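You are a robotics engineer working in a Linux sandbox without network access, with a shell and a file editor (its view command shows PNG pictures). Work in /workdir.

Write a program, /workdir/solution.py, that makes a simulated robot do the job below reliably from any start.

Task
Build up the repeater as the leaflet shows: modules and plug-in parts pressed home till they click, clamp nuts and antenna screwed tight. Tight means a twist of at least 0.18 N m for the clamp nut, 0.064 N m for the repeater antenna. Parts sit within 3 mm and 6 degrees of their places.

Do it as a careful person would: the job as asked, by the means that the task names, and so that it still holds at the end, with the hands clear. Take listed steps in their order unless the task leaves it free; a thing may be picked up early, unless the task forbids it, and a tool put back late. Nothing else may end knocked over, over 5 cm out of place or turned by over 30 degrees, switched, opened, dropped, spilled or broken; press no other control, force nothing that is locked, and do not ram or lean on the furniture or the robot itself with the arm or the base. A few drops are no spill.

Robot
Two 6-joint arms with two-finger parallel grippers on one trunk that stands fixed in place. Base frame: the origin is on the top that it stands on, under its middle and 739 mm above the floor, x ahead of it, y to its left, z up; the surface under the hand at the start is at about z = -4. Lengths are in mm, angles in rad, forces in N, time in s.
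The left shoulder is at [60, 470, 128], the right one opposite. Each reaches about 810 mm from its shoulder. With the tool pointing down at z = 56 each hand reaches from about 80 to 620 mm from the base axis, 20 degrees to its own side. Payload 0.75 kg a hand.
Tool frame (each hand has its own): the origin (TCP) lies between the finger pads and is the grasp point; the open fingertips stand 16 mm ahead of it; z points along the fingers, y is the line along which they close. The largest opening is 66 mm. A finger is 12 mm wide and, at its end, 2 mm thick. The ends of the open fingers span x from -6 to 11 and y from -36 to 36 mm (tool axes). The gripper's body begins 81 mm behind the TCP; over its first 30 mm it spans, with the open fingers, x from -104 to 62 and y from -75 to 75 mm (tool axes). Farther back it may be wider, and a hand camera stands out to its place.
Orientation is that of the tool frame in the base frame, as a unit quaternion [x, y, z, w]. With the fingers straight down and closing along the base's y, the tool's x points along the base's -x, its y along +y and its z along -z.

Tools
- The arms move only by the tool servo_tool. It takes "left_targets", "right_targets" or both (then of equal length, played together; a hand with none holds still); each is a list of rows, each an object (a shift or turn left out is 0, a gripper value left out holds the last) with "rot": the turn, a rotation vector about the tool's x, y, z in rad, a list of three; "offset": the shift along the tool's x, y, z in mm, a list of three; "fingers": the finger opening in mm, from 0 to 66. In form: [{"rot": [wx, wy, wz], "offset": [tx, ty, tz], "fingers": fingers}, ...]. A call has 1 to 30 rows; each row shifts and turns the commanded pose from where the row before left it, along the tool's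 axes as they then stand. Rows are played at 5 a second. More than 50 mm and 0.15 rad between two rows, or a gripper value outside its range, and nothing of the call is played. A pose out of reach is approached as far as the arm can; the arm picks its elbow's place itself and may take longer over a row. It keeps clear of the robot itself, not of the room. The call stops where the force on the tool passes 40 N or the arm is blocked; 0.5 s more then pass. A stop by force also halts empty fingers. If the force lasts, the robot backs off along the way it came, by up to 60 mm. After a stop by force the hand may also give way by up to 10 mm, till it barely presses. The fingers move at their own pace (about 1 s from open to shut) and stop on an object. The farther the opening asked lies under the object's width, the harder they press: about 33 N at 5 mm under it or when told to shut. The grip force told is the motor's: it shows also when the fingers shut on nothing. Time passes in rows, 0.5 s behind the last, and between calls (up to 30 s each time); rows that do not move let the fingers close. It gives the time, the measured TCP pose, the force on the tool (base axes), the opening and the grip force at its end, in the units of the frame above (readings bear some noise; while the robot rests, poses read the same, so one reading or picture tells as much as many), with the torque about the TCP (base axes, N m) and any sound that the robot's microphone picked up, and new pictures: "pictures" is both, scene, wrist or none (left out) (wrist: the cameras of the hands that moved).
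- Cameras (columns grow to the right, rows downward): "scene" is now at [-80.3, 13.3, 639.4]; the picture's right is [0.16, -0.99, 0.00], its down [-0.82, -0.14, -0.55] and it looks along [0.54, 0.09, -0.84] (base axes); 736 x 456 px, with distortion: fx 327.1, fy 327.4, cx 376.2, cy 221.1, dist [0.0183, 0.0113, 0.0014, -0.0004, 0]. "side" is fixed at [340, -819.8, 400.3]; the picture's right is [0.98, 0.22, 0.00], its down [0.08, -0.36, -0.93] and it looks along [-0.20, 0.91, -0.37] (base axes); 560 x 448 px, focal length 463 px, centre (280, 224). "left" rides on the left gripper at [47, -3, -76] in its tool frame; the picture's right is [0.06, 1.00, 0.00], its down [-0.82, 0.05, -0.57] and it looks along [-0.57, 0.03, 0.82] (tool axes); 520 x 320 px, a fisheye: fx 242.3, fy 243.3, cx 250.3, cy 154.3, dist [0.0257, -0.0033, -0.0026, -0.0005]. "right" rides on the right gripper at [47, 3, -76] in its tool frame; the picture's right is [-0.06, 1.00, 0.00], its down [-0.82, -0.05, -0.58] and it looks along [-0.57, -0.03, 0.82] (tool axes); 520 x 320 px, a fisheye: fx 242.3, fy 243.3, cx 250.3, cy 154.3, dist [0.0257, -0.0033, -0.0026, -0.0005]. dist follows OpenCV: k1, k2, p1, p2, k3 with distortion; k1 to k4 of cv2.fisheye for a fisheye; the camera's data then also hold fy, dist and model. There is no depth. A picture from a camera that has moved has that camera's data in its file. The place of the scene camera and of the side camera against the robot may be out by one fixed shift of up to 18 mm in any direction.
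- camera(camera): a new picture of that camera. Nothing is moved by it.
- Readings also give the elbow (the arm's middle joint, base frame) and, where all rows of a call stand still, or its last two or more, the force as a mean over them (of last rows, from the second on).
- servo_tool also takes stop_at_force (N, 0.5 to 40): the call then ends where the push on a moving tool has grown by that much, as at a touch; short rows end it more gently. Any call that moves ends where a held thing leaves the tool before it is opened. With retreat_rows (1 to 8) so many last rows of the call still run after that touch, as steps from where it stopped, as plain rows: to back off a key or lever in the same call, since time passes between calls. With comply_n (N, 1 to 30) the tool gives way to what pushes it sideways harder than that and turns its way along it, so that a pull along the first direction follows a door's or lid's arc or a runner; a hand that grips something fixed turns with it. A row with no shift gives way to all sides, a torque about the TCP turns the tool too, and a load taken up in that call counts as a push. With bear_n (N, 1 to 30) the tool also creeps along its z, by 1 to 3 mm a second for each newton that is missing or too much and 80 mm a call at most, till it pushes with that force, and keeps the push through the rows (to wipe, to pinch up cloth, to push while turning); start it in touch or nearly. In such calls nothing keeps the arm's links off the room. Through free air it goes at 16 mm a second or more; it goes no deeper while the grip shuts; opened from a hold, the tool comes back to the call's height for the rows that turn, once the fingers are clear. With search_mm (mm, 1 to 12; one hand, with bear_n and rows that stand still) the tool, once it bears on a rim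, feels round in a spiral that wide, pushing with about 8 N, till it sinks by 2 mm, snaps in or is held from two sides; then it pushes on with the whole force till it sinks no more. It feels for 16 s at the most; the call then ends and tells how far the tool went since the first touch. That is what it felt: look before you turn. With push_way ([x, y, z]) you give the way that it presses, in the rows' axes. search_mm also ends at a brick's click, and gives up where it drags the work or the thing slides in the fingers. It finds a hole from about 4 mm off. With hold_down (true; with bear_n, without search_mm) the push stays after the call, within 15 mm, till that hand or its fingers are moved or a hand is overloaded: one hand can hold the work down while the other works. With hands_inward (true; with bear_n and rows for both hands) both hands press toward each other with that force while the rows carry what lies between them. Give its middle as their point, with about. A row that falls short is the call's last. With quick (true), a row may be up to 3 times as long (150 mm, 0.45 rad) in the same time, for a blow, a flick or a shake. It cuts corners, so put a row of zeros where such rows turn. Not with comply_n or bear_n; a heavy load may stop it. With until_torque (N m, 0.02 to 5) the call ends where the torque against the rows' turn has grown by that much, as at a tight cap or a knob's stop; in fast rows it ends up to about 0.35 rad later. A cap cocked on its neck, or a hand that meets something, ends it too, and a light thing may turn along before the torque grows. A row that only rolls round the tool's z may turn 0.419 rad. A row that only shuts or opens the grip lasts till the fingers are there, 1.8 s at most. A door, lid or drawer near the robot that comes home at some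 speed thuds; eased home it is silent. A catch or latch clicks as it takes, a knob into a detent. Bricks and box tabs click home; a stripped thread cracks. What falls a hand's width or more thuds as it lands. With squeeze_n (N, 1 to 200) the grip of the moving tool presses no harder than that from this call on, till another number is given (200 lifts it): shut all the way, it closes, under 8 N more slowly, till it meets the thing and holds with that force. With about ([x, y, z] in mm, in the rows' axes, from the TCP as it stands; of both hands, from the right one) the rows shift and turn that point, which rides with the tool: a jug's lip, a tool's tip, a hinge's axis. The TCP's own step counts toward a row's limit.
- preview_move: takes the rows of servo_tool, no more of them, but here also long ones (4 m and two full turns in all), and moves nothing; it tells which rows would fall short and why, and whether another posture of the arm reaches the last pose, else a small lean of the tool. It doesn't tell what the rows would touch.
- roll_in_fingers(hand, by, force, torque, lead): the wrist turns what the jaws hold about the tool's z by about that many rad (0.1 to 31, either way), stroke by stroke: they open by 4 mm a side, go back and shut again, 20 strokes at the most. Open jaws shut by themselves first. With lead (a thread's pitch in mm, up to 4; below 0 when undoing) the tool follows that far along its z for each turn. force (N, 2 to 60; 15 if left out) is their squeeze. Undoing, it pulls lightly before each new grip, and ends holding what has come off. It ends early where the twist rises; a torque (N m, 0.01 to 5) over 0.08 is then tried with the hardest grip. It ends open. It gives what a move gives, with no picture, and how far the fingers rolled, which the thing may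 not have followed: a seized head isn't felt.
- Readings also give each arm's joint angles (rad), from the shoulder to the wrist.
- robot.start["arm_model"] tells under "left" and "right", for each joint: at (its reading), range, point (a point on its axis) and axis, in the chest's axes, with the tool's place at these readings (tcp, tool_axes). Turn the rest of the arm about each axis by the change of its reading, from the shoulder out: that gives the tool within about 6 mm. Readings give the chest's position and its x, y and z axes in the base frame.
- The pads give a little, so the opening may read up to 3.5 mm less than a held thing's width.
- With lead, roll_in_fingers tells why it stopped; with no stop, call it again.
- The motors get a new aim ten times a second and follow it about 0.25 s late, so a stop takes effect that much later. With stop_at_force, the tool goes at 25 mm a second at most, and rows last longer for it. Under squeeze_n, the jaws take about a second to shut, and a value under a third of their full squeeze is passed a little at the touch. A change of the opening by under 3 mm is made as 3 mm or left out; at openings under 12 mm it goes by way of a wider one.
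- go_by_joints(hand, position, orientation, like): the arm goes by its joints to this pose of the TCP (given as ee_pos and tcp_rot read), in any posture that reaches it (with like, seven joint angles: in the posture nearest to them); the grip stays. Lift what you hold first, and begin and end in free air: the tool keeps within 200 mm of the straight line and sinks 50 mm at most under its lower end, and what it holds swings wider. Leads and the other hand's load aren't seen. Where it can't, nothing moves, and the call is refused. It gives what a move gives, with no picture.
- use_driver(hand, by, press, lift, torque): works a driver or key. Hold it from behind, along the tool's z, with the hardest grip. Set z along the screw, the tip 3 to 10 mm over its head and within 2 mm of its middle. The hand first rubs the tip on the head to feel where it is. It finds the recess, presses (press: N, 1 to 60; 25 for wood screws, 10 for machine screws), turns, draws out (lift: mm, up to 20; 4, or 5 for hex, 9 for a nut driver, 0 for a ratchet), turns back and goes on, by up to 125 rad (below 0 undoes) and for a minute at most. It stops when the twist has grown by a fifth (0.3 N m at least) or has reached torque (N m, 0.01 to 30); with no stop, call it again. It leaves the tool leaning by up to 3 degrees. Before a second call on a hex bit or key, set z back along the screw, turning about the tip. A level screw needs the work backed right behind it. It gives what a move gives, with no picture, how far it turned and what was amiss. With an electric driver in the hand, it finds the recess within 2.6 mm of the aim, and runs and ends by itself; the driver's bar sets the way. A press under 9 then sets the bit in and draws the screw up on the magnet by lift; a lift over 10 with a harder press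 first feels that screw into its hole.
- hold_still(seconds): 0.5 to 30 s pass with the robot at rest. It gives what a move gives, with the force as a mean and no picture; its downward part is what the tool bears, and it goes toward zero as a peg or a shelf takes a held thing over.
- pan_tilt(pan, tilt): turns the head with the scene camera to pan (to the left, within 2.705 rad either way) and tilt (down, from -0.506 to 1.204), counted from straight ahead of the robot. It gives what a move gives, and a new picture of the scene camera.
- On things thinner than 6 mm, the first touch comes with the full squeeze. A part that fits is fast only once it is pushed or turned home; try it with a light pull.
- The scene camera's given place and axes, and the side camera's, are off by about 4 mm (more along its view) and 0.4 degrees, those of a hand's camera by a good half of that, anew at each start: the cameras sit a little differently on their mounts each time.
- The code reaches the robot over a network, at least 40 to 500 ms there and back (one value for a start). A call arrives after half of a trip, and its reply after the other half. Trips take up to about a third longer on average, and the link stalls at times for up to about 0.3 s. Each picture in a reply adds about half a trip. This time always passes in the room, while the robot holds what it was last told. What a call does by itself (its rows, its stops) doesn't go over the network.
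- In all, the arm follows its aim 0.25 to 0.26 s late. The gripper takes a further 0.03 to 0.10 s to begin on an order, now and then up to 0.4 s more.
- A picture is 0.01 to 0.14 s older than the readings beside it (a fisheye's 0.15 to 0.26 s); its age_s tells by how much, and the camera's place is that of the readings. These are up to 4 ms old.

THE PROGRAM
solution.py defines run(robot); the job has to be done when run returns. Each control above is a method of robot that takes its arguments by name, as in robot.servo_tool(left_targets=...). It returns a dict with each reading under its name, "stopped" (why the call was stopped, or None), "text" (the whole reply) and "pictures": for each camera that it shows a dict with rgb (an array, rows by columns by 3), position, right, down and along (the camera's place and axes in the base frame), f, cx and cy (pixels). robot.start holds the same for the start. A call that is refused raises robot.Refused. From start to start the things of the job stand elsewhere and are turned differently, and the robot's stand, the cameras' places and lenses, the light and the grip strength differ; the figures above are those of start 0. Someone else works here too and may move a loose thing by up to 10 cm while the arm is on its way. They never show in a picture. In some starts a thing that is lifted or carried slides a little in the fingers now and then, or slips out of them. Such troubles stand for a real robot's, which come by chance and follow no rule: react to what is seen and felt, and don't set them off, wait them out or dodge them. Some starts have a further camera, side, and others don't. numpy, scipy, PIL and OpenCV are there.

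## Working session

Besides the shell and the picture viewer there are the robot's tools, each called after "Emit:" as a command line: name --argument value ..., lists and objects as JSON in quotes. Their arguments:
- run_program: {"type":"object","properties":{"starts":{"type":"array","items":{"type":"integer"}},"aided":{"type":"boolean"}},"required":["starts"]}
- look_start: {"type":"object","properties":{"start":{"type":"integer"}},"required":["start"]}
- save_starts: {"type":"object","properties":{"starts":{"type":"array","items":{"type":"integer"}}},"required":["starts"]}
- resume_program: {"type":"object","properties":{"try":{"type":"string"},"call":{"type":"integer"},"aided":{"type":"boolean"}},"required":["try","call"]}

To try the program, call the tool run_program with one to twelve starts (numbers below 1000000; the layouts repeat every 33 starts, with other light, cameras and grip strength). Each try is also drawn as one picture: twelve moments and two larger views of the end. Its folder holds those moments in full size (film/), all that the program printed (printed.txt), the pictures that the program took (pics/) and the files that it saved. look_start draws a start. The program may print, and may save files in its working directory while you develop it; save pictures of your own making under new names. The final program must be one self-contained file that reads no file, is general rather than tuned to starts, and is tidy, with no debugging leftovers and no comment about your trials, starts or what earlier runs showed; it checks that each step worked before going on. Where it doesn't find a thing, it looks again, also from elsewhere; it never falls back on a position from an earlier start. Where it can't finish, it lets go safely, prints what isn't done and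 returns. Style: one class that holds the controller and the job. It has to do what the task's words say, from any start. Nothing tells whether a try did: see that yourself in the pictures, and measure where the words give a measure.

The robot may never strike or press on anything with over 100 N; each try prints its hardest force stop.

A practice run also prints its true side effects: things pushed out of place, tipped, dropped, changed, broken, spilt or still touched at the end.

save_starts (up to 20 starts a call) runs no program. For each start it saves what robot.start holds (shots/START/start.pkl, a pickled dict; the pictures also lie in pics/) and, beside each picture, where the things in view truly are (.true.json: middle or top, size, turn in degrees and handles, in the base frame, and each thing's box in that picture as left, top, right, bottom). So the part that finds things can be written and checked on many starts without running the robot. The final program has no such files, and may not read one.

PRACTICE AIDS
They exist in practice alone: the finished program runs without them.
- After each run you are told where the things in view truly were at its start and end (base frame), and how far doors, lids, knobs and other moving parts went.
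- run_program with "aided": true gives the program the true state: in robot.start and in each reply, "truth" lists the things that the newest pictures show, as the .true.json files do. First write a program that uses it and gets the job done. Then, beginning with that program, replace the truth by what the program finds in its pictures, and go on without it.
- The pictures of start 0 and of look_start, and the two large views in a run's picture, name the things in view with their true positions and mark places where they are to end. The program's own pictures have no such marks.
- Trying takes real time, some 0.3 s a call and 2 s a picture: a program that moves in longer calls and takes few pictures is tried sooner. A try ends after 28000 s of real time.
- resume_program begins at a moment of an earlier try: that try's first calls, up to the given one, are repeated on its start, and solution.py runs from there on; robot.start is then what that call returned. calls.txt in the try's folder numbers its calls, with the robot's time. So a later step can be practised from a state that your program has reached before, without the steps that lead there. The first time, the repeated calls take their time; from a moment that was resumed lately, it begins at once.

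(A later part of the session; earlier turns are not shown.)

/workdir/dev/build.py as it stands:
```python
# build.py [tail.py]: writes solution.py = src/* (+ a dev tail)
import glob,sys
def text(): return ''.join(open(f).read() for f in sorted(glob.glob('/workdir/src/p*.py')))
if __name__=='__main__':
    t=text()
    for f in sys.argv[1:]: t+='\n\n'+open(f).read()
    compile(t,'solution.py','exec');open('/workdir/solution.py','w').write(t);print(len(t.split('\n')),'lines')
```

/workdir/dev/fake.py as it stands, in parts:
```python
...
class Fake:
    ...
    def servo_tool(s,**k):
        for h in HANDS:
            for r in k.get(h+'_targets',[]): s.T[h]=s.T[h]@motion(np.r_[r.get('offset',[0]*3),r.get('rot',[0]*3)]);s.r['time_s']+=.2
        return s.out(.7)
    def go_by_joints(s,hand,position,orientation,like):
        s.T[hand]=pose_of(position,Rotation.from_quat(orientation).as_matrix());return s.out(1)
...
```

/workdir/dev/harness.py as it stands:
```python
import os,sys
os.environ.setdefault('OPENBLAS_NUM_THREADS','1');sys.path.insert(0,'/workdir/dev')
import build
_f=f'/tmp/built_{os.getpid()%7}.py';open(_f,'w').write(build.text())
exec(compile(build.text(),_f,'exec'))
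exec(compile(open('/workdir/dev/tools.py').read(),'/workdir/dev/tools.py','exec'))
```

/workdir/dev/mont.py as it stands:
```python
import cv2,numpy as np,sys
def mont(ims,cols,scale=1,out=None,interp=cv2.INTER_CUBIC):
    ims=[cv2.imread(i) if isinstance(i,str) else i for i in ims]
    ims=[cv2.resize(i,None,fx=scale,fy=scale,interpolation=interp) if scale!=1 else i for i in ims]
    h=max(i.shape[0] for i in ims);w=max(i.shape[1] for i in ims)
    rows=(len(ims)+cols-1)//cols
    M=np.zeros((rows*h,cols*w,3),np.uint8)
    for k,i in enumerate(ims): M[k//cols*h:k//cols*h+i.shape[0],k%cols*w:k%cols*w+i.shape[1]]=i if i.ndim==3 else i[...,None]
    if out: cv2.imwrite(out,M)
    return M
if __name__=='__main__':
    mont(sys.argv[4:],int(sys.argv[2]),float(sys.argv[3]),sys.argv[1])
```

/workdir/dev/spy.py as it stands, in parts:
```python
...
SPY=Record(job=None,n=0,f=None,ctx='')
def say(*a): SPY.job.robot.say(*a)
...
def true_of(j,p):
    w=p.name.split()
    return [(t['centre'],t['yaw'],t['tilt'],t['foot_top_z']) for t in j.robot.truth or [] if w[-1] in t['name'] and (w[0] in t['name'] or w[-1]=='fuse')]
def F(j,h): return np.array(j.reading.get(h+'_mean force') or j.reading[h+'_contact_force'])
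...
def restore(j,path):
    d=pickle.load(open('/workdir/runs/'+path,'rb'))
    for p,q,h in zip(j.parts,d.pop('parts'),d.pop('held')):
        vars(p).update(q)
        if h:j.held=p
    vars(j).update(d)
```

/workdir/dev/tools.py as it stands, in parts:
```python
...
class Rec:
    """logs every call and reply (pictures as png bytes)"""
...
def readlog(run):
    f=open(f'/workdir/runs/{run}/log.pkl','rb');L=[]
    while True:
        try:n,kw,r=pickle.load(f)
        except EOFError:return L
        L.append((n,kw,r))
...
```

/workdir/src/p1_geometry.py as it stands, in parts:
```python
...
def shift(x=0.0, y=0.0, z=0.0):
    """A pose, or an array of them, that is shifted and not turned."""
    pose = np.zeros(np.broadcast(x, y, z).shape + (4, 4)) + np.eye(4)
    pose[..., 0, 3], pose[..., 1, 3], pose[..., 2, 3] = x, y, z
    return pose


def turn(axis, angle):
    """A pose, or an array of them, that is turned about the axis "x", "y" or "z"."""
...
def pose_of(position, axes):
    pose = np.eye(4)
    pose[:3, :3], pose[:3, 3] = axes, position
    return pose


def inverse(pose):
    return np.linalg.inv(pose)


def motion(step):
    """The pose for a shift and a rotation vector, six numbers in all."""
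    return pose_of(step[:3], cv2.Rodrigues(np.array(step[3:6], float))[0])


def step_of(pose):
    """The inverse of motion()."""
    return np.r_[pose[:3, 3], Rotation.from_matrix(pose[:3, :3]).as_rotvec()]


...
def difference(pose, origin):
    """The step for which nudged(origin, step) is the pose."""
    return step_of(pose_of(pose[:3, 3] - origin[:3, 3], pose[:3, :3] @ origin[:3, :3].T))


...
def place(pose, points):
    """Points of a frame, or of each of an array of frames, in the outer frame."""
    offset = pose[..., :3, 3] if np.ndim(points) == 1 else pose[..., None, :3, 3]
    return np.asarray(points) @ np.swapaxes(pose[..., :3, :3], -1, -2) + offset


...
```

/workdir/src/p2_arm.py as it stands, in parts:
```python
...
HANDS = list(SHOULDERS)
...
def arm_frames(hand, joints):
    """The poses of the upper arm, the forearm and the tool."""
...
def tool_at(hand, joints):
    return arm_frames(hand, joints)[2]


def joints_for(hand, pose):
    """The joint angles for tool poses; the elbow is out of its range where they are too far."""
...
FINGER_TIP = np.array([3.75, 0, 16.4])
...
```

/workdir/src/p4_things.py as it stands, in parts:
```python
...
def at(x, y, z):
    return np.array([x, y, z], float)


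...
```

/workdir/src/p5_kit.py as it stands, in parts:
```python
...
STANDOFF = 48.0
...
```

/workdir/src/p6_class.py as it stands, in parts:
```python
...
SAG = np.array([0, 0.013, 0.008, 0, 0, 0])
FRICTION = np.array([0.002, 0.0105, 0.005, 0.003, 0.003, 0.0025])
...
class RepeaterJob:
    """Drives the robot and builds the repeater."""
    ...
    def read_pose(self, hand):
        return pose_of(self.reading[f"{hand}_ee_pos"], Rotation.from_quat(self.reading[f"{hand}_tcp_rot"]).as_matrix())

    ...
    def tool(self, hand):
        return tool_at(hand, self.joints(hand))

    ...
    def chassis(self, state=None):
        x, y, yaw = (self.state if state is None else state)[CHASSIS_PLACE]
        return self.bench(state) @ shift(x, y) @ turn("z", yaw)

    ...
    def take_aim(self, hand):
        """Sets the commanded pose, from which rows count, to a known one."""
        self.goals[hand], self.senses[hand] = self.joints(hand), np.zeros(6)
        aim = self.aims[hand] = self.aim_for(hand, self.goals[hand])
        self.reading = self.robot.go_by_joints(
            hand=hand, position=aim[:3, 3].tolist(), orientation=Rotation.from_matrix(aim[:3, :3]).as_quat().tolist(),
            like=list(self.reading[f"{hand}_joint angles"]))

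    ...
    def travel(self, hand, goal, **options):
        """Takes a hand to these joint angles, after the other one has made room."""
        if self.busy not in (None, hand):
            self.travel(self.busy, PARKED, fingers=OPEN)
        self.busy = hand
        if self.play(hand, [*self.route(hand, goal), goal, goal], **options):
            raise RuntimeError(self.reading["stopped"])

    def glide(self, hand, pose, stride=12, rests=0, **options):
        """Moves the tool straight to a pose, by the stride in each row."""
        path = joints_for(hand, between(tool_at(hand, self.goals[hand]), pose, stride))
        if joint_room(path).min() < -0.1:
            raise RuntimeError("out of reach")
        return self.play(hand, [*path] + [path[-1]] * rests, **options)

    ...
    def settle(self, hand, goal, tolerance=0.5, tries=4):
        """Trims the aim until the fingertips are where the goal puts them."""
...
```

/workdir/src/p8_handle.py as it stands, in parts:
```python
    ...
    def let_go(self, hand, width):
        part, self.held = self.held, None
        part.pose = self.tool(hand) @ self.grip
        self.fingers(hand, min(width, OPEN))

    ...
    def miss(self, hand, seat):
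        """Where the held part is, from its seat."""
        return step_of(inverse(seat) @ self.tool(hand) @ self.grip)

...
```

```bash
cd /workdir && sed 's/  */ /g' runs/008_start9/dbg.txt | cut -c1-260 | head -95
```

```text
#6 17 register True [0.92 0.97] [250. 116.] [-1.81 1.12 3.05 -0.04 -0.22 0.02] [ 9.89 5.51 -0.28]
#7 22 register True [0. 0.99] [ 0. 111.] [-2.11 -3.41 2.05 -0.05 2. 1.73] [ 9.91 5.49 -0.26]
#8 28 register True [0.95 0.98] [199. 89.] [-0.42 -2.8 3.23 -0.04 0.65 -0.29] [10.19 5.65 -0.26]
#12 46 register True [0.9 0.97] [293. 101.] [ 0.61 2.45 2.74 -1.46 3.92 -5.66] [10.33 5.56 -0.23]
#13 52 register True [0.87 0.98] [262. 77.] [ 2.59 1.94 -2.03 -0.11 0.06 -0.12] [10.34 5.73 -0.23]
#15 62 register True [0.96 0.96] [283. 71.] [-0.53 -0.31 0.25 -0.12 0. 0.1 ] [10.32 5.73 -0.23]
#17 70 register False [0.85 0. ] [15. 0.] [0. 0. 0. 0. 0. 0.] [10.32 5.73 -0.23]
#17 70 recognise power module share 0.93 False [-5.03 -1.64 16.08] [ 1. 0. -0.]
#18 77 register False [0.67 0. ] [12. 0.] [0. 0. 0. 0. 0. 0.] [10.32 5.73 -0.23]
#18 77 recognise power module share 0.87 True [-5.07 -1.38 15.44] [ 1. 0.01 -0.02]
#18 77 PLAN power module left w60 c5.5 g0.0 21>-70 [-201.63 -30.04 60. ] 0.2s
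#19 84 pick power module share 0.89/103 [ 1.19 -0.66 -0.56 0.12 0.22 -0.03]
#23 90 fingers 0 -> 59.7 26.7 tool-goal [ 0.48 -0.68 0.58 -0.06 0.02 0.06] moved [-0.4 0.01 -0.5 ]
#24 93 check_grip power module share 0.91/99 [ 0.05 -0.16 -0.3 -0. 0.28 -0.25]
#24 93 true [([250.0, 335.0, 82.0], -85.0, 90, [66.0, 98.0])]
#26 102 check_grip power module share 0.92/99 [-0.11 0.05 -0.03 -0.08 0.02 -0.02]
#31 108 fingers 66 -> 66.0 0.1 tool-goal [ 0.65 0.27 1.27 -0.04 0.1 0.11] moved [ 1.05 -0.21 0.39]
#32 110 PLAN power module left w32 c0.6 g0.0 50>-40 seat 0.0s
#34 122 pick power module share 0.90/118 [-0.18 0.39 -3.4 0.56 0.33 -0.16]
#38 128 fingers 0 -> 31.8 26.9 tool-goal [-0.09 1.86 -0.23 0.07 -0.01 0.32] moved [ 0.41 -0.93 0.19]
#39 131 check_grip power module share 0.83/93 [-0.05 -0.83 0.57 -0.28 0.39 0.24]
#39 131 true [([320.0, 246.0, 125.0], 90.0, 90, [64.0, 185.0])]
#41 138 register True [0.78 0.82] [63. 5.] [ 0.44 -0.22 -0.34 0.12 -0.04 -0.1 ] [10.36 5.39 -0.26]
#41 138 check_grip power module share 0.84/93 [0.07 0.01 0.05 0.03 0.12 0.17]
#42 141 register True [0.78 0.66] [90. 2.] [ 0.55 -0.05 0.1 0.06 -0.03 0.05] [10.36 5.29 -0.28]
#42 141 check_grip power module share 0.86/93 [ 0.02 0.09 -0.08 -0.04 0.02 -0.08]
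#47 146 hover [-0.7 -0.06 30.61 -0.13 0.07 0.12] [ 2.2 -7. -7.7] [([379.0, 111.0, 64.0], -92.0, 1, [34.0, 95.0])]
#47 146 SNAP
#48 147 z 24.0 [ 0.52 0.88 28.53 0.38 -0.8 0.35] [-0.08 -0.93 1.18]
#49 149 z 10 [ 1.86 2.21 25.83 1.15 -0.49 -0.23] [-8.98 7.26 16.77]
#50 151 z 3 [ 1.94 3.47 24.52 1.7 -0.55 -0.22] [-12.06 11.14 21.98]
#51 152 z 0 [ 1.63 4.71 23.38 2.08 -0.48 -0.29] [-11.82 11.13 23.31]
#52 154 z -3 [ 2.17 5.71 21.82 2.21 -0.65 -0.1 ] [-11.36 11.53 24.08]
#53 155 z -8 [ 2.02 7.5 18.52 2.49 -0.58 -0.16] [-10.29 10.54 24.83]
#54 157 z -15 [ 0.82 6.74 -0.28 1.48 -0.36 0.1 ] [-2.43 3.04 12.46]
#55 159 z0 [ 0.44 6.05 -0.09 0.45 -0.39 0.17] [ 11.71 -11.66 -15.18] [([377.0, 108.0, 45.0], -93.0, 3, [12.0, 78.0])]
#55 159 register False [0.41 0.5 ] [141. 1.] [0. 0. 0. 0. 0. 0.] [10.36 5.29 -0.28]
#55 159 check_grip power module share 0.12/92 [ 0.05 -0.77 -1. -0.77 0.06 0.07]
#55 159 z0 [ 0.52 5.88 -0.21 0.44 -0.4 0.16]
#56 162 bear [ 1.35 8.96 -5.57 2.38 -0.45 -0. ] [-7.48 8.01 11.89] [([378.0, 108.0, 41.0], -93.0, 0, [11.0, 71.0])]
#56 162 register False [0.44 0. ] [138. 0.] [0. 0. 0. 0. 0. 0.] [10.36 5.29 -0.28]
#56 162 check_grip power module share 0.36/123 [0.7 1.31 3.54 5.68 0.88 1.23]
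#56 162 after [ 1.35 8.96 -5.57 2.38 -0.45 -0. ]
#57 163 fingers 40 -> 40.9 3.4 tool-goal [0. 0. 0. 0. 0. 0.] moved [ 2.79 -4.87 0.01]
#58 165 back [ 16.52 4.87 4.92 16.07 -36.36 -34.33]
#60 171 register False [0. 0.] [0. 0.] [0. 0. 0. 0. 0. 0.] [10.36 5.29 -0.28]
#60 171 recognise receiver module share 0.89 False [-5.8 -4.88 29.88] [0.01 0. 1. ]
#61 177 register False [0.73 0.21] [19. 3.] [0. 0. 0. 0. 0. 0.] [10.36 5.29 -0.28]
#61 177 recognise receiver module share 0.81 True [-5.39 -3.76 29.26] [-0.03 0.01 1. ]
#61 177 PLAN receiver module left w32 c0.0 g0.0 -2>0 seat 0.0s
#62 183 pick receiver module share 0.90/99 [-0.95 1.18 1.01 0.58 -0.15 -0.09]
#67 189 fingers 0 -> 31.8 27.0 tool-goal [ 0.34 -0.38 0.88 -0.28 -0.24 0.11] moved [ 0.28 0.53 -0.04]
#68 192 check_grip receiver module share 0.42/100 [ 0.79 0.11 -12.42 5.7 0.28 -1.25]
#68 192 true [([434.0, 250.0, 74.0], -98.0, 1, [43.0, 105.0])]
#69 198 register True [0.69 0.94] [156. 47.] [-0.2 -0.07 0.19 -0.06 -0. -0. ] [10.16 5.28 -0.29]
#69 198 check_grip receiver module share 0.45/100 [ 0.09 0. 0.04 0.21 -0.19 -0.3 ]
#70 200 register True [0.57 0.94] [158. 34.] [ 0.09 -0.04 -0.18 -0.02 -0.01 0.01] [10.26 5.29 -0.26]
#70 200 check_grip receiver module share 0.76/99 [-0.52 -2.19 -3.31 -4.36 -0.57 1.14]
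#74 204 hover [-0.19 0.28 32.21 -0.02 -0.12 0.47] [ 3.7 -6.3 -5.4] [([372.0, 56.0, 60.0], -92.0, 5, [24.0, 95.0])]
#74 204 SNAP
#75 206 z 24.0 [-0.09 0.79 24.34 0.21 -0.1 0.2 ] [ 5.6 -7.98 0.85]
#76 208 z 10 [-0.08 4.06 18.18 0.97 -0.72 0.2 ] [ 5.95 -8.11 10.37]
#77 210 z 3 [ 0.89 3.38 15.96 1.11 -0.94 -0.11] [ 2.27 -3.71 11.87]
#78 211 z 0 [ 1.13 3.42 13.87 1.12 -1.05 -0.09] [ 0.45 -0.9 9.89]
#79 212 z -3 [ 0.93 3.29 11.95 1.1 -0.82 -0.09] [-6.67 7.67 7.98]
#80 214 z -8 [ 1.12 3.31 11.85 1.1 -0.82 -0.09] [-1.87 1.62 16.52]
#81 215 z -15 [ 1.86 4.29 9.02 1.36 -1.14 -0.16] [-0.98 1.34 20.28]
#82 218 z0 [ 1.41 4.2 9.23 1.23 -0.92 0.06] [ 2.17 -3.31 -5.28] [([377.0, 56.0, 46.0], -93.0, 4, [12.0, 79.0])]
#82 218 register True [0.56 0.95] [177. 21.] [-0. 0.26 0.22 0.06 0.01 -0.02] [10.2 5.3 -0.24]
#82 218 check_grip receiver module share 0.76/99 [-0. -1.1 1.15 -2.81 -0.06 0.35]
#82 218 z0 [ 1.25 1.54 10.69 -1.58 -0.94 0.34]
#83 220 bear [ 2.39 4.31 6.4 -0.53 -2.11 -0.14] [-1.64 1.27 17.08] [([377.0, 55.0, 45.0], -93.0, 3, [12.0, 79.0])]
#83 220 register True [0.55 0.94] [174. 20.] [0.21 0.24 0.12 0.06 0.01 0.02] [10.06 5.27 -0.23]
#83 220 check_grip receiver module share 0.63/99 [-0. -0.75 2.4 -0.59 0.34 0.44]
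#83 220 after [ 2.11 3.46 8.92 -1.12 -1.74 0.3 ]
#84 222 fingers 40 -> 39.7 0.1 tool-goal [0. 0. 0. 0. 0. 0.] moved [ 1.8 -1.07 -17.94]
#85 223 back [ 6.48 3.83 29.95 -1.24 -48.01 -14.42]
#88 233 register False [0. 0.] [0. 0.] [0. 0. 0. 0. 0. 0.] [10.06 5.27 -0.23]
#88 233 recognise control module share 0.91 False [-4.2 -2.64 17.56] [ 1. 0. -0.]
#89 239 register False [0. 0.] [0. 0.] [0. 0. 0. 0. 0. 0.] [10.06 5.27 -0.23]
#89 239 recognise control module share 0.78 False [-4.17 -3.58 15.26] [1. 0.02 0.01]
#91 250 register False [0. 0.] [0. 0.] [0. 0. 0. 0. 0. 0.] [10.06 5.27 -0.23]
#91 250 recognise control module share 0.45 False [-3.15 -2.5 17.36] [1. 0. 0.01]
#91 250 FAIL not seen
#92 255 register False [0. 0.] [0. 0.] [0. 0. 0. 0. 0. 0.] [10.06 5.27 -0.23]
#92 255 recognise transmitter module share 0.99 False [-4.53 -4.83 17.07] [1. 0. 0.]
#93 260 register False [0. 0.] [0. 0.] [0. 0. 0. 0. 0. 0.] [10.06 5.27 -0.23]
#93 260 recognise transmitter module share 0.88 True [-4.52 -4.34 17.53] [ 1. 0.01 -0.01]
#93 260 PLAN transmitter module left w60 c5.3 g0.0 20>-70 [-241.68 69.95 60. ] 0.5s
#94 268 pick transmitter module share 0.99/101 [ 1.03 -0.2 -1.28 0.23 0.14 0.03]
#100 276 fingers 0 -> 59.7 26.6 tool-goal [ 0.63 0.52 0.89 -0.09 -0.33 -0.03] moved [-0.09 -0.9 -0.19]
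#101 279 check_grip transmitter module share 0.91/100 [-0.17 -0.35 -0.27 0. -0.12 -0.28]
#101 279 true [([473.0, 385.0, 76.0], -13.0, 90, [58.0, 93.0])]
#103 287 check_grip transmitter module share 0.87/100 [-0.09 0.01 0.04 0.03 0.09 -0.08]
#108 293 fingers 66 -> 66.0 0.2 tool-goal [-0.14 -0.07 2.35 -0.07 -0.08 0.09] moved [ 0.82 0.21 -1.51]
```

View /workdir/runs/008_start9/film.png

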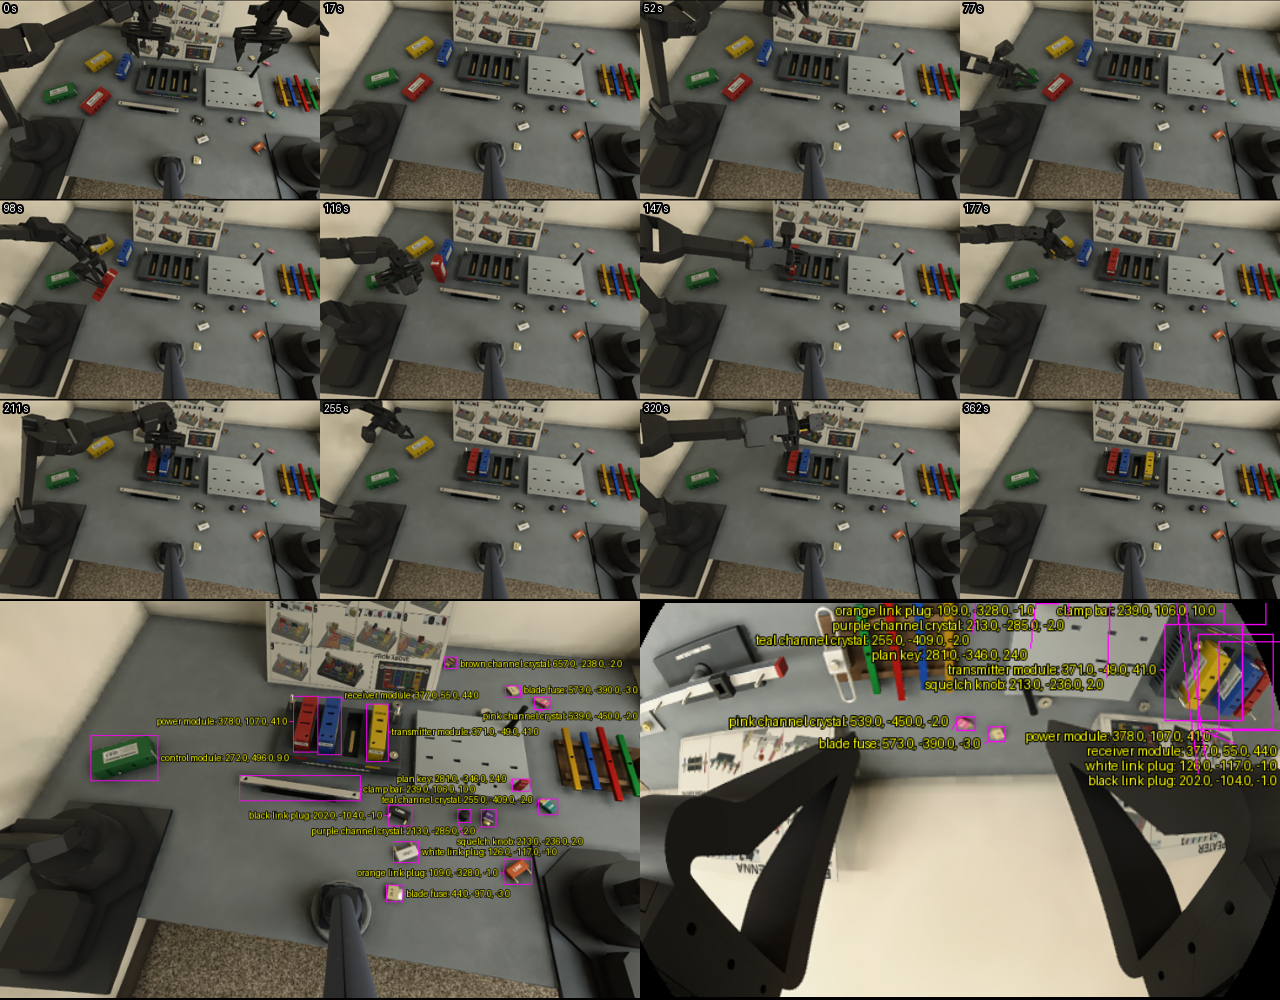

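```bash
cd /workdir && sed 's/  */ /g' runs/008_start9/dbg.txt | cut -c1-200 | tail -n +104 | grep -v register; echo; sed 's/  */ /g' runs/008_start8/dbg.txt | cut -c1-230 | grep -v "register False"| sed -n 7,60p; cd runs/008_start9/ov; python ../../../dev/mont.py ../../../v/a.png 2 .75 0042* 0055* 0068* 0070* 0089* 0091*
```

```text
#119 327 check_grip transmitter module share 0.82/101 [ 0.07 -0.09 0.06 0.01 -0.15 -0.07]
#124 332 hover [-0.71 1. 30.52 -0.01 0.21 0.19] [ 2.5 -3.9 -4.6] [([368.0, -47.0, 62.0], -93.0, 1, [31.0, 94.0])]
#124 332 SNAP
#125 334 z 24.0 [ 0.45 0.84 25.58 0.17 -0.31 0.08] [ 1.07 -2.65 0.59]
#126 336 z 10 [ 0.4 0.11 18.03 0.54 0.02 0.01] [-2.63 2.15 5.57]
#127 338 z 3 [ 0.56 0.19 11.89 0.82 0.12 -0.14] [-3.4 3.19 6.7 ]
#128 339 z 0 [ 0.56 0.09 11.79 0.82 0.12 -0.14] [-4.77 4.79 9.01]
#129 340 z -3 [ 0.84 0.32 10.9 0.73 0.04 -0.28] [-5.2 5.25 10.93]
#130 342 z -8 [ 0.97 1.37 9.74 1.37 0.09 -0.59] [-5.18 4.19 14.9 ]
#131 344 z -15 [ 1.74 2.43 8.86 1.64 0.03 -0.71] [-7.92 9.2 18.72]
#132 346 z0 [ 1.57 2.14 8.84 1.02 0.01 -0.86] [ 0.31 1.71 -1.43] [([371.0, -49.0, 43.0], -93.0, 2, [11.0, 74.0])]
#132 346 check_grip transmitter module share 0.86/71 [-0.08 -0.92 0.51 -1.98 0.54 0.6 ]
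#132 346 z0 [ 0.77 -0.47 9. -0.94 0.62 -0.37]
#133 348 bear [ 0.86 2.77 3.53 -0.1 0.51 0.26] [-9.52 14.46 14.73] [([371.0, -49.0, 41.0], -93.0, 3, [8.0, 73.0])]
#133 348 check_grip transmitter module share 0.74/54 [ 0.07 -0.9 2.54 -1.47 0.66 0.02]
#133 348 after [ 0.59 1.37 6.36 -1.54 1.15 0.23]
#134 350 fingers 40 -> 40.1 0.7 tool-goal [0. 0. 0. 0. 0. 0.] moved [ 5.6 -3.5 -9.31]
#135 352 back [ 16.32 9.92 21.5 11.78 -55.61 -52.19]

#15 62 recognise power module share 0.86 False [-9.34 3.67 31.6 ] [-0. 0. 1.]
#17 70 recognise power module share 0.87 True [-9.06 4.02 31.43] [-0.01 0.01 1. ]
#17 70 PLAN power module left w32 c0.0 g0.0 -1>0 seat 0.0s
#18 77 pick power module share 0.84/116 [-0.56 -0.03 -0.19 -0.03 -0.16 -0. ]
#21 81 fingers 0 -> 31.8 33.2 tool-goal [ 0.43 -0.17 0.48 0.05 0.02 0.03] moved [-0.3 0.09 -0.8 ]
#22 84 check_grip power module share 0.67/115 [-0.02 0.23 -0.15 0.51 -0.21 -0.02]
#22 84 true [([402.0, 482.0, 96.0], -81.0, 0, [66.0, 126.0])]
#23 89 register True [0.79 0.84] [174. 25.] [-0.13 -0.1 0.3 -0.07 0.1 0.02] [-0.12 -0.06 0.04]
#23 89 check_grip power module share 0.70/114 [ 0.24 -1.13 -4.4 -0.69 0.14 -0.07]
#24 91 register True [0.85 0.67] [143. 8.] [ 0.05 0.12 0.07 -0.03 0.04 0.02] [-0.17 -0.12 0.06]
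#24 91 check_grip power module share 0.70/114 [-0.08 0.09 -0.25 -0.15 -0.02 -0.08]
#29 95 hover [-0.02 0.31 32.47 0.05 0.14 0.14] [ 1. -0.4 -9.3] [([335.0, 203.0, 66.0], -86.0, 1, [35.0, 97.0])]
#29 95 SNAP
#30 96 z 24.0 [ 1.85 0.86 27.59 0.26 -0.45 0.26] [ 0.26 -0.65 0.95]
#31 98 z 10 [ 2.38 1.65 25.44 0.81 -1.05 0.03] [-5.4 5.28 26.3 ]
#32 100 z 3 [ 2.41 2.89 22.49 1.02 -1.29 -0.08] [-8.28 8.7 28.46]
#33 102 z 0 [ 2.69 3.74 20.45 1.25 -1.41 0.03] [-7.92 9.05 29.06]
#34 103 z -3 [ 2.72 4.1 18.81 1.48 -1.53 0.04] [-8.75 10.06 30.19]
#35 104 z -8 [ 2.41 5.53 13.04 1.48 -1.42 -0.07] [-8.21 9.72 30.39]
#36 106 z -15 [ 0.53 3.78 -6.31 0.72 -0.58 -0.06] [-2.04 3.29 14.04]
#37 108 z0 [-1.78 -2.22 -3.34 -0.5 0.29 1.19] [ -0.63 0.48 -15.69] [([329.0, 202.0, 50.0], -85.0, 4, [16.0, 84.0])]
#37 108 check_grip power module share 0.22/114 [ 0.11 -0.69 -0.16 0.42 0.02 0.2 ]
#37 108 z0 [-1.83 -2.31 -3.52 -0.51 0.31 1.19]
#38 110 bear [ -1.07 0.32 -14.47 0.15 -0.3 0.97] [-9.46 9.3 13.08] [([330.0, 202.0, 40.0], -85.0, 1, [9.0, 71.0])]
#38 110 check_grip power module share 0.21/116 [ 0.36 0.46 0.59 -0.51 0.55 0.05]
#38 110 after [ -1.07 0.32 -14.47 0.15 -0.3 0.97]
#39 112 fingers 40 -> 40.0 0.9 tool-goal [0. 0. 0. 0. 0. 0.] moved [ 9.23 -3.11 0.32]
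#40 114 back [ 1.91 -3.8 2.06 2.83 -46.43 10.86]
#42 119 recognise receiver module share 0.95 False [-6.79 1.27 16.02] [ 1. 0. -0.]
#43 123 register True [0.89 0.67] [45. 60.] [-0.32 -0.85 0.43 -0.23 -0.05 -0.09] [-0.1 -0.21 0.05]
#43 123 recognise receiver module share 0.78 False [-6.44 1.67 16.67] [-1. 0.03 -0.01]
#45 132 recognise receiver module share 0.72 True [-4.5 1.24 16.78] [ 1. -0.01 -0.02]
#45 132 PLAN receiver module left w60 c5.5 g0.0 30>-60 [ 36.92 -155.23 60. ] 0.3s
#47 141 pick receiver module share 0.95/102 [-0.43 1.23 -0.16 0.2 -0.08 -0.01]
#52 147 fingers 0 -> 59.6 32.9 tool-goal [ 1.45 -0.5 0.28 -0.01 -0.22 -0.09] moved [-0.2 -0. -0.1]
#53 150 check_grip receiver module share 0.95/98 [ 0.31 -0.03 -0.32 0.08 0.1 -0.46]
#53 150 true [([76.0, 302.0, 86.0], 161.0, 90, [70.0, 102.0])]
#54 156 check_grip receiver module share 0.83/97 [-3.33 4.79 -0.06 -0.45 -0.41 -0.24]
#59 162 fingers 66 -> 65.9 0.1 tool-goal [ 0.25 -1.53 2.1 -0.36 0.04 0.34] moved [-0.28 0.67 -2.48]
#60 164 PLAN receiver module left w32 c0.9 g0.0 60>-30 seat 0.0s
#62 174 pick receiver module share 0.88/113 [-1.23 0.6 -2.53 0.55 -0.3 -0.34]
#67 180 fingers 0 -> 31.8 32.7 tool-goal [ 1.15 -0.33 -0.82 -0.08 0.07 0.16] moved [-0.08 -0.59 -0.61]
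#68 183 check_grip receiver module share 0.83/114 [-0.05 -1.1 0.63 0.12 0.22 -0.11]
#68 183 true [([163.0, 91.0, 129.0], 60.0, 90, [69.0, 189.0])]
#70 195 register True [0.43 0.96] [64. 25.] [ 0.11 0.37 -0.29 0.11 -0.01 -0.07] [-0.06 -0.66 -0.03]
#70 195 check_grip receiver module share 0.27/114 [-1.85 0.54 0.03 0.55 -0.8 0.46]
#71 197 register True [0.49 0.95] [81. 20.] [ 0.06 0.15 0.07 0.03 -0.05 -0.06] [ 0.08 -0.88 -0.02]
#71 197 check_grip receiver module share 0.29/114 [-0.17 -0.43 0.45 5.26 0.1 0.5 ]
#76 202 hover [ 0.43 -0.04 33.81 0.08 -0.17 -0.11] [-7.5 4.1 14.6] [([339.0, 148.0, 64.0], -86.0, 0, [34.0, 94.0])]
#76 202 SNAP
#77 203 z 24.0 [ 0.9 0.75 32.72 0.57 -0.66 -0.11] [-10.98 8.42 25.46]
#78 205 z 10 [ 1.47 4.93 24.93 1.35 -1.02 -0.66] [-11.48 10.57 30.15]
#79 207 z 3 [ 0.3 6.86 16.68 1.4 -0.58 -0.54] [-11.37 11.53 29.66]
#80 208 z 0 [ 0.13 7.62 14.29 1.41 -0.66 -0.68] [-10.5 11.11 30.12]
```

View /workdir/v/a.png

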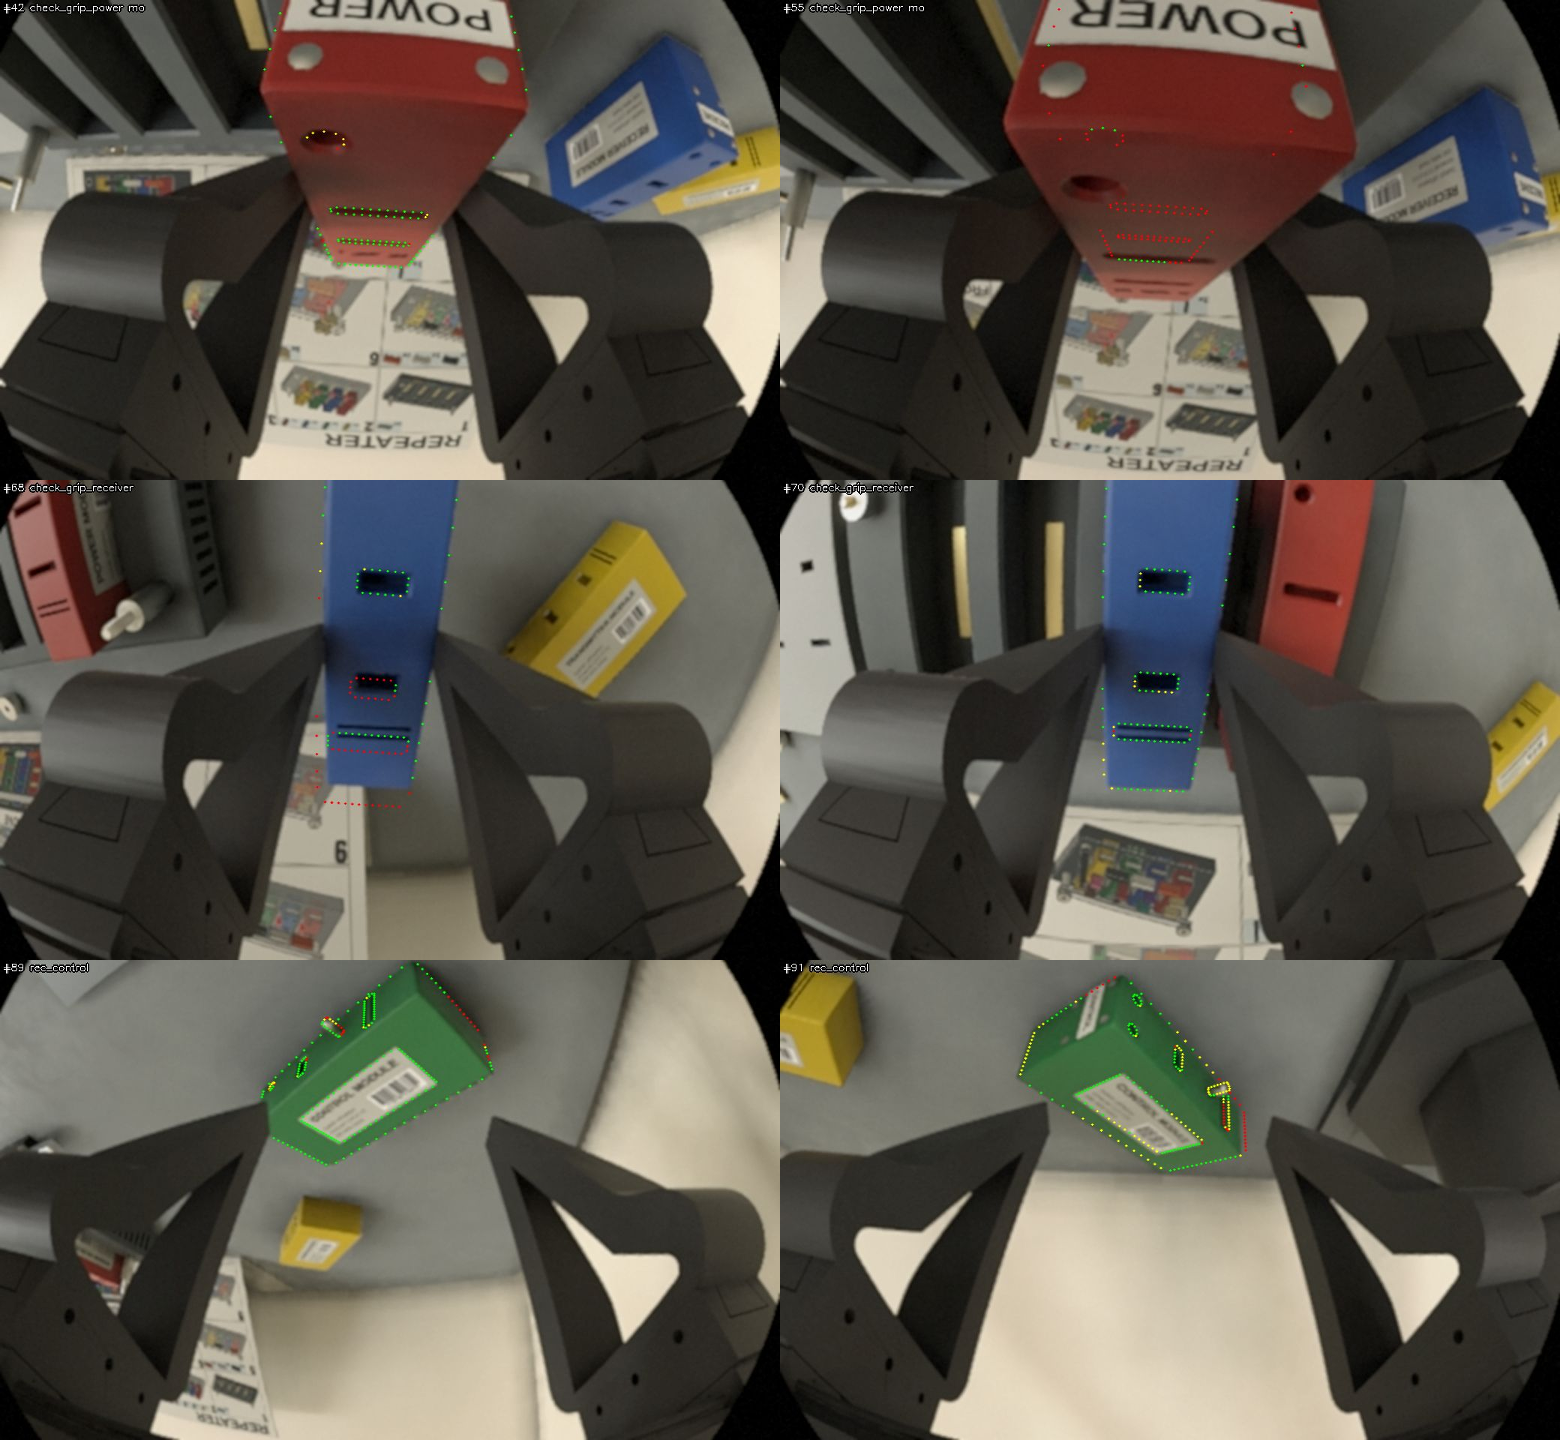

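```bash
cd /workdir && cat > dev/dyn.py <<'E'
from harness import *
def jac(h,q):
    T=tool_at(h,q);return np.stack([difference(tool_at(h,q+1e-5*e),T)/1e-5 for e in np.eye(6)],1)
def load(runs):
    D=[]
    for run in runs:
        A=dict.fromkeys(HANDS);Q={}
        for i,(n,kw,r) in enumerate(readlog(run)):
            if 'refused' in r:continue
            if n=='go_by_joints':A[kw['hand']]=pose_of(kw['position'],Rotation.from_quat(kw['orientation']).as_matrix())
            if n=='roll_in_fingers':A[kw['hand']]=None
            for h in HANDS:
                q=joints_for(h,pose_of(r[h+'_ee_pos'],Rotation.from_quat(r[h+'_tcp_rot']).as_matrix()))
                if h+'_targets' in kw and A[h] is not None:
                    P=[joints_for(h,A[h])]
                    for row in kw[h+'_targets']:A[h]=A[h]@motion(np.r_[row.get('offset',[0]*3),row.get('rot',[0]*3)]);P.append(joints_for(h,A[h]))
                    if r['stopped'] or 'bear_n' in kw:A[h]=None
                    else:
                        w=np.r_[np.array(r.get(h+'_mean force') or r[h+'_contact_force'])/1e3,r[h+'_wrist_torque']]
                        D.append(dict(run=run,i=i,h=h,q=q,q0=Q[h],a=P[-1],P=np.array(P),tau=jac(h,q).T@w,w=w,held=r[h+'_grasp_force']>5,mean=h+'_mean force' in r))
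                Q[h]=q
    return D
def feats(q):
    up,fo,T=arm_frames('left',q);J=jac('left',q);w=place(fo,at(300,0,0));
    def hz(q):
        up,fo,T=arm_frames('left',q);return np.array([fo[2,3]/300,fo[2,0],T[2,2],T[2,0]])
    return np.stack([(hz(q+1e-5*e)-hz(q))/1e-5 for e in np.eye(6)])
if __name__=='__main__':
    D=[d for d in load([f'007_start{s}' for s in (9,0,8,3)]+['008_start9','008_start8']) if not d['held'] and d['q'][2]>.4]
    print(len(D));Fs=np.array([feats(d['q']) for d in D]);E=np.array([d['q']-d['a'] for d in D])*1e3;tau=np.array([d['tau'] for d in D])
    R=[]
    for k in range(6):
        X=np.c_[Fs[:,k],tau[:,k],np.ones(len(D))];c=np.linalg.lstsq(X,E[:,k],rcond=1e-6)[0];res=E[:,k]-X@c;R.append(res)
        print(k,c,'res',res.std().round(2),'lag1',np.corrcoef(res[1:],res[:-1])[0,1].round(2),'|tau| pct',np.percentile(abs(tau[:,k]),[25,50,75,95]))
    R=np.array(R).T;print(np.corrcoef(R.T))
    C=np.array([jac(d['h'],d['q'])@r/1e3 for d,r in zip(D,R)]);print(C.std(0)*[1,1,1,1e3,1e3,1e3]);print(np.corrcoef(C.T))
E
python dev/dyn.py
```

```text
535
0 [ 0.    0.    0.    0.    0.02 -0.55] res 4.73 lag1 0.24 |tau| pct [0.14 0.36 0.69 1.38]
1 [-13.86 -23.22 -12.93   1.37  -0.64 -12.84] res 11.01 lag1 0.25 |tau| pct [0.24 0.48 0.82 1.68]
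2 [ 0.   -2.75  0.12  0.19  2.92  4.4 ] res 5.46 lag1 0.49 |tau| pct [1.67 2.32 2.81 3.84]
3 [  0.    -0.   -11.47   0.45  -0.5    0.3 ] res 4.48 lag1 0.26 |tau| pct [0.09 0.18 0.31 0.5 ]
4 [ 0.   -0.   -4.46  0.25 -0.85  0.64] res 5.13 lag1 0.37 |tau| pct [0.84 1.36 1.84 3.17]
5 [ 0.    0.    0.    8.3  -1.68 -0.22] res 6.18 lag1 0.19 |tau| pct [0.01 0.02 0.04 0.07]
[[ 1.    0.05 -0.08 -0.48 -0.04  0.6 ]
 [ 0.05  1.   -0.07 -0.06  0.05  0.04]
 [-0.08 -0.07  1.    0.19 -0.58 -0.16]
 [-0.48 -0.06  0.19  1.   -0.16 -0.65]
 [-0.04  0.05 -0.58 -0.16  1.    0.04]
 [ 0.6   0.04 -0.16 -0.65  0.04  1.  ]]
[1.15 1.08 5.02 9.48 8.22 3.88]
[[ 1.   -0.04  0.1   0.03 -0.24  0.06]
 [-0.04  1.   -0.02  0.22  0.02  0.34]
 [ 0.1  -0.02  1.   -0.43 -0.76  0.04]
 [ 0.03  0.22 -0.43  1.    0.31  0.  ]
 [-0.24  0.02 -0.76  0.31  1.    0.04]
 [ 0.06  0.34  0.04  0.    0.04  1.  ]]
```

```bash
cd /workdir && cat > dev/dyn2.py <<'E'
from dyn import *
from scipy.optimize import least_squares
D=[d for d in load([f'007_start{s}' for s in (9,0,8,3)]+['008_start9','008_start8']+sys.argv[1:]) if not d['held'] and d['q'][2]>.4]
Fs=np.array([feats(d['q']) for d in D]);R=[];AC=[]
N=max(len(d['P']) for d in D);P=np.array([np.r_[[d['P'][0]]*(N-len(d['P'])+1),d['P']] for d in D])*1e3;Q=np.array([d['q'] for d in D])*1e3;Q0=np.array([d['q0'] for d in D])*1e3
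for k in range(6):
    def f(c,full=0):
        g=Fs[:,k]@c[:4]+c[4];b=c[5]+c[6]*abs(g);q=Q0[:,k].copy()
        for a in P[:,:,k].T:q=np.clip(q,a+g-b,a+g+b)
        if full:return q,abs(abs(q-a-g)-b)<1e-6
        return np.r_[q-Q[:,k],c*.02]
    c=least_squares(f,[0,0,0,0,SAG[k]*1e3,FRICTION[k]*1e3,0],loss='soft_l1',f_scale=3).x;q,act=f(c,1);r=Q[:,k]-q;R.append(r);AC.append(act)
    big=abs(Q-Q0).max(1)>100
    print(k,c,'res active',r[act].std().round(2),act.sum(),'inside',r[~act].std().round(2),'big',r[big].std().round(2),'small',r[~big].std().round(2),'lag1',np.corrcoef(r[1:],r[:-1])[0,1].round(2))
R=np.array(R).T;print(np.corrcoef(R.T))
C=np.array([jac(d['h'],d['q'])@r/1e3 for d,r in zip(D,R)]);print(C.std(0)*[1,1,1,1e3,1e3,1e3]);print(np.corrcoef(C.T))
for run in sorted({d['run'] for d in D}):
  for h in HANDS:
    m=np.array([d['run']==run and d['h']==h for d in D]);print(run,h,m.sum(),R[m].mean(0),R[m].std(0))
E
python dev/dyn2.py
```

```text
0 [ 0.    0.    0.    0.   -0.21  2.35  0.81] res active 4.53 454 inside 1.4 big 4.82 small 2.2 lag1 0.14
1 [-16.64 -10.83  -4.24  -0.19  -0.56   3.07   0.57] res active 3.07 464 inside 1.63 big 3.14 small 2.34 lag1 0.27
2 [ 0.   -3.84 -0.57 -0.12  4.07 -6.82  1.98] res active 4.81 462 inside 3.31 big 4.56 small 4.77 lag1 0.46
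3 [ 0.    0.   -7.73  0.07  0.02  2.31  0.12] res active 4.0 500 inside 3.07 big 3.96 small 3.92 lag1 0.17
4 [ 0.    0.   -3.72  0.62  0.12  4.45 -0.72] res active 4.08 482 inside 3.79 big 3.83 small 4.35 lag1 0.4
5 [ 0.    0.    0.    5.   -0.02  3.68 -0.85] res active 5.72 492 inside 3.54 big 5.85 small 4.93 lag1 0.05
[[ 1.    0.02 -0.05 -0.47 -0.01  0.67]
 [ 0.02  1.   -0.57  0.05  0.16 -0.06]
 [-0.05 -0.57  1.    0.22 -0.6  -0.15]
 [-0.47  0.05  0.22  1.   -0.16 -0.69]
 [-0.01  0.16 -0.6  -0.16  1.    0.09]
 [ 0.67 -0.06 -0.15 -0.69  0.09  1.  ]]
[0.88 0.85 1.   3.07 2.94 2.99]
[[ 1.   -0.14  0.15 -0.05 -0.31  0.02]
 [-0.14  1.   -0.14  0.43  0.02  0.18]
 [ 0.15 -0.14  1.   -0.24 -0.06  0.06]
 [-0.05  0.43 -0.24  1.    0.02  0.03]
 [-0.31  0.02 -0.06  0.02  1.    0.04]
 [ 0.02  0.18  0.06  0.03  0.04  1.  ]]
007_start0 left 82 [-0.91 -1.37  1.62 -0.59  0.65 -0.69] [3.96 2.48 3.16 3.05 2.9  5.2 ]
007_start0 right 34 [-0.39 -1.31  2.82 -0.4  -1.75 -0.57] [5.84 2.93 4.05 4.63 3.31 6.63]
007_start3 left 76 [ 0.64  1.22 -5.45 -2.14  2.09  1.92] [3.06 2.42 5.56 3.54 4.62 5.01]
007_start3 right 35 [ 0.56 -1.99  2.21 -0.8  -0.06  0.75] [2.44 2.5  2.94 3.01 2.47 4.44]
007_start8 left 72 [ 0.3   1.43  1.47  2.41 -4.07 -1.4 ] [2.17 3.08 3.66 3.79 3.73 5.52]
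007_start8 right 33 [-0.39  0.9  -0.52  0.43 -1.63 -1.1 ] [10.5   2.9   5.03  5.15  4.46  9.87]
007_start9 left 75 [-0.05  0.25 -1.4   1.53  2.   -0.32] [2.53 2.32 3.36 3.29 2.91 4.02]
007_start9 right 32 [-1.05  0.97 -1.71 -0.59 -0.4  -1.82] [2.86 2.49 4.09 2.47 4.03 4.62]
008_start8 left 35 [ 0.15 -0.07  0.11  0.52 -0.82  0.26] [4.3  3.41 2.24 3.66 3.32 5.01]
008_start8 right 6 [ 2.28 -2.83  4.44 -0.93 -0.95  1.29] [1.56 1.91 2.79 2.4  2.19 1.17]
008_start9 left 50 [-0.97  0.11 -0.38  0.71  0.05 -1.93] [2.76 2.69 3.53 4.62 3.36 4.87]
008_start9 right 5 [ 3.84  1.56 -0.81 -1.54  0.36  5.21] [3.57 2.11 3.37 2.93 1.53 3.99]
```

```bash
cd /workdir && cat > dev/x2.py <<'E'
def run(robot):
    robot=Rec(robot);j=SPY.job=RepeaterJob(robot);restore(j,'008_start9/snap/124.pkl');h='left';p=j.held;seat=j.chassis()@p.seat
    j.glide(h,shift(z=50)@seat@inverse(j.grip),5)
    T0=j.read_pose(h)
    def series(tag,f,n=12):
        X=[];t=j.reading['time_s']
        for i in range(n):
            try:j.reading=f(i)
            except robot.Refused:return
            X.append(difference(j.read_pose(h),T0)*[1,1,1,1e3,1e3,1e3])
        X=np.array(X);say(tag,f"{(j.reading['time_s']-t)/n:.1f}s",'mean',X.mean(0),'sd',X.std(0),'\n',X[:,:3].T.round(1))
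    S=lambda rows,**k:robot.servo_tool(left_targets=rows,**k)
    series('zero1',lambda i:S([{}]))
    series('zero5',lambda i:S([{}]*5))
    series('tiny',lambda i:S([{'offset':[.01*(-1)**i,0,0]}]))
    series('small',lambda i:S([{'offset':[.2,0,0]},{'offset':[-.2,0,0]}]))
    series('one',lambda i:S([{'offset':[0,0,-1]},{'offset':[0,0,1]}]))
    series('five',lambda i:S([{'offset':[0,0,-5]},{'offset':[0,0,5]}]))
    series('fiverest',lambda i:S([{'offset':[0,0,-5]},{'offset':[0,0,5]},{},{},{}]))
    series('fiveslow',lambda i:S([{'offset':[0,0,-5]}]+[{'offset':[0,0,.5]}]*10))
    A=j.aims[h]
    G=lambda T:robot.go_by_joints(hand=h,position=T[:3,3].tolist(),orientation=Rotation.from_matrix(T[:3,:3]).as_quat().tolist(),like=list(j.reading[h+'_joint angles']))
    series('gbj',lambda i:G(A),6)
    series('gbj10',lambda i:(G(shift(z=15)@A),G(A))[1],8)
    series('gbjy',lambda i:G(shift(y=[1,2,3,4,3,2,1,0,-1,-2,-1,0][i])@A))
    j.take_aim(h)
    j.glide(h,shift(z=33)@seat@inverse(j.grip),5);j.settle(h,j.goals[h],.7,4)
    for z in (26,24,20,15,10,6,4):
        j.glide(h,shift(z=z)@seat@inverse(j.grip),1);say('z',z,j.miss(h,seat)*U,F(j,h))
    j.let_go(h,40);p.pose=seat;p.seated=True;j.glide(h,j.tool(h)@shift(z=-STANDOFF),8,fingers=0)
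    for p in (j.parts[3],j.parts[0],j.parts[1]):
        seat=j.chassis()@p.seat;T=seat@shift(0,0,60)@turn('z',np.pi/2)@turn('y',np.pi)@shift(*-FINGER_TIP)
        j.travel(h,joints_for(h,shift(z=30)@T),fingers=0,pictures='wrist');say(p.name,true_of(j,p))
        for z in (10,4,0,-4,-8,-12,-16,-20,-24):
            s=j.glide(h,shift(z=z)@T,2,2);say('press',z,step_of(inverse(T)@j.tool(h))*U,F(j,h))
            if s:break
        j.glide(h,shift(z=30)@T,8,pictures='wrist');say(p.name,true_of(j,p))
E
python dev/build.py dev/spy.py dev/x2.py
```

```text
1320 lines
```

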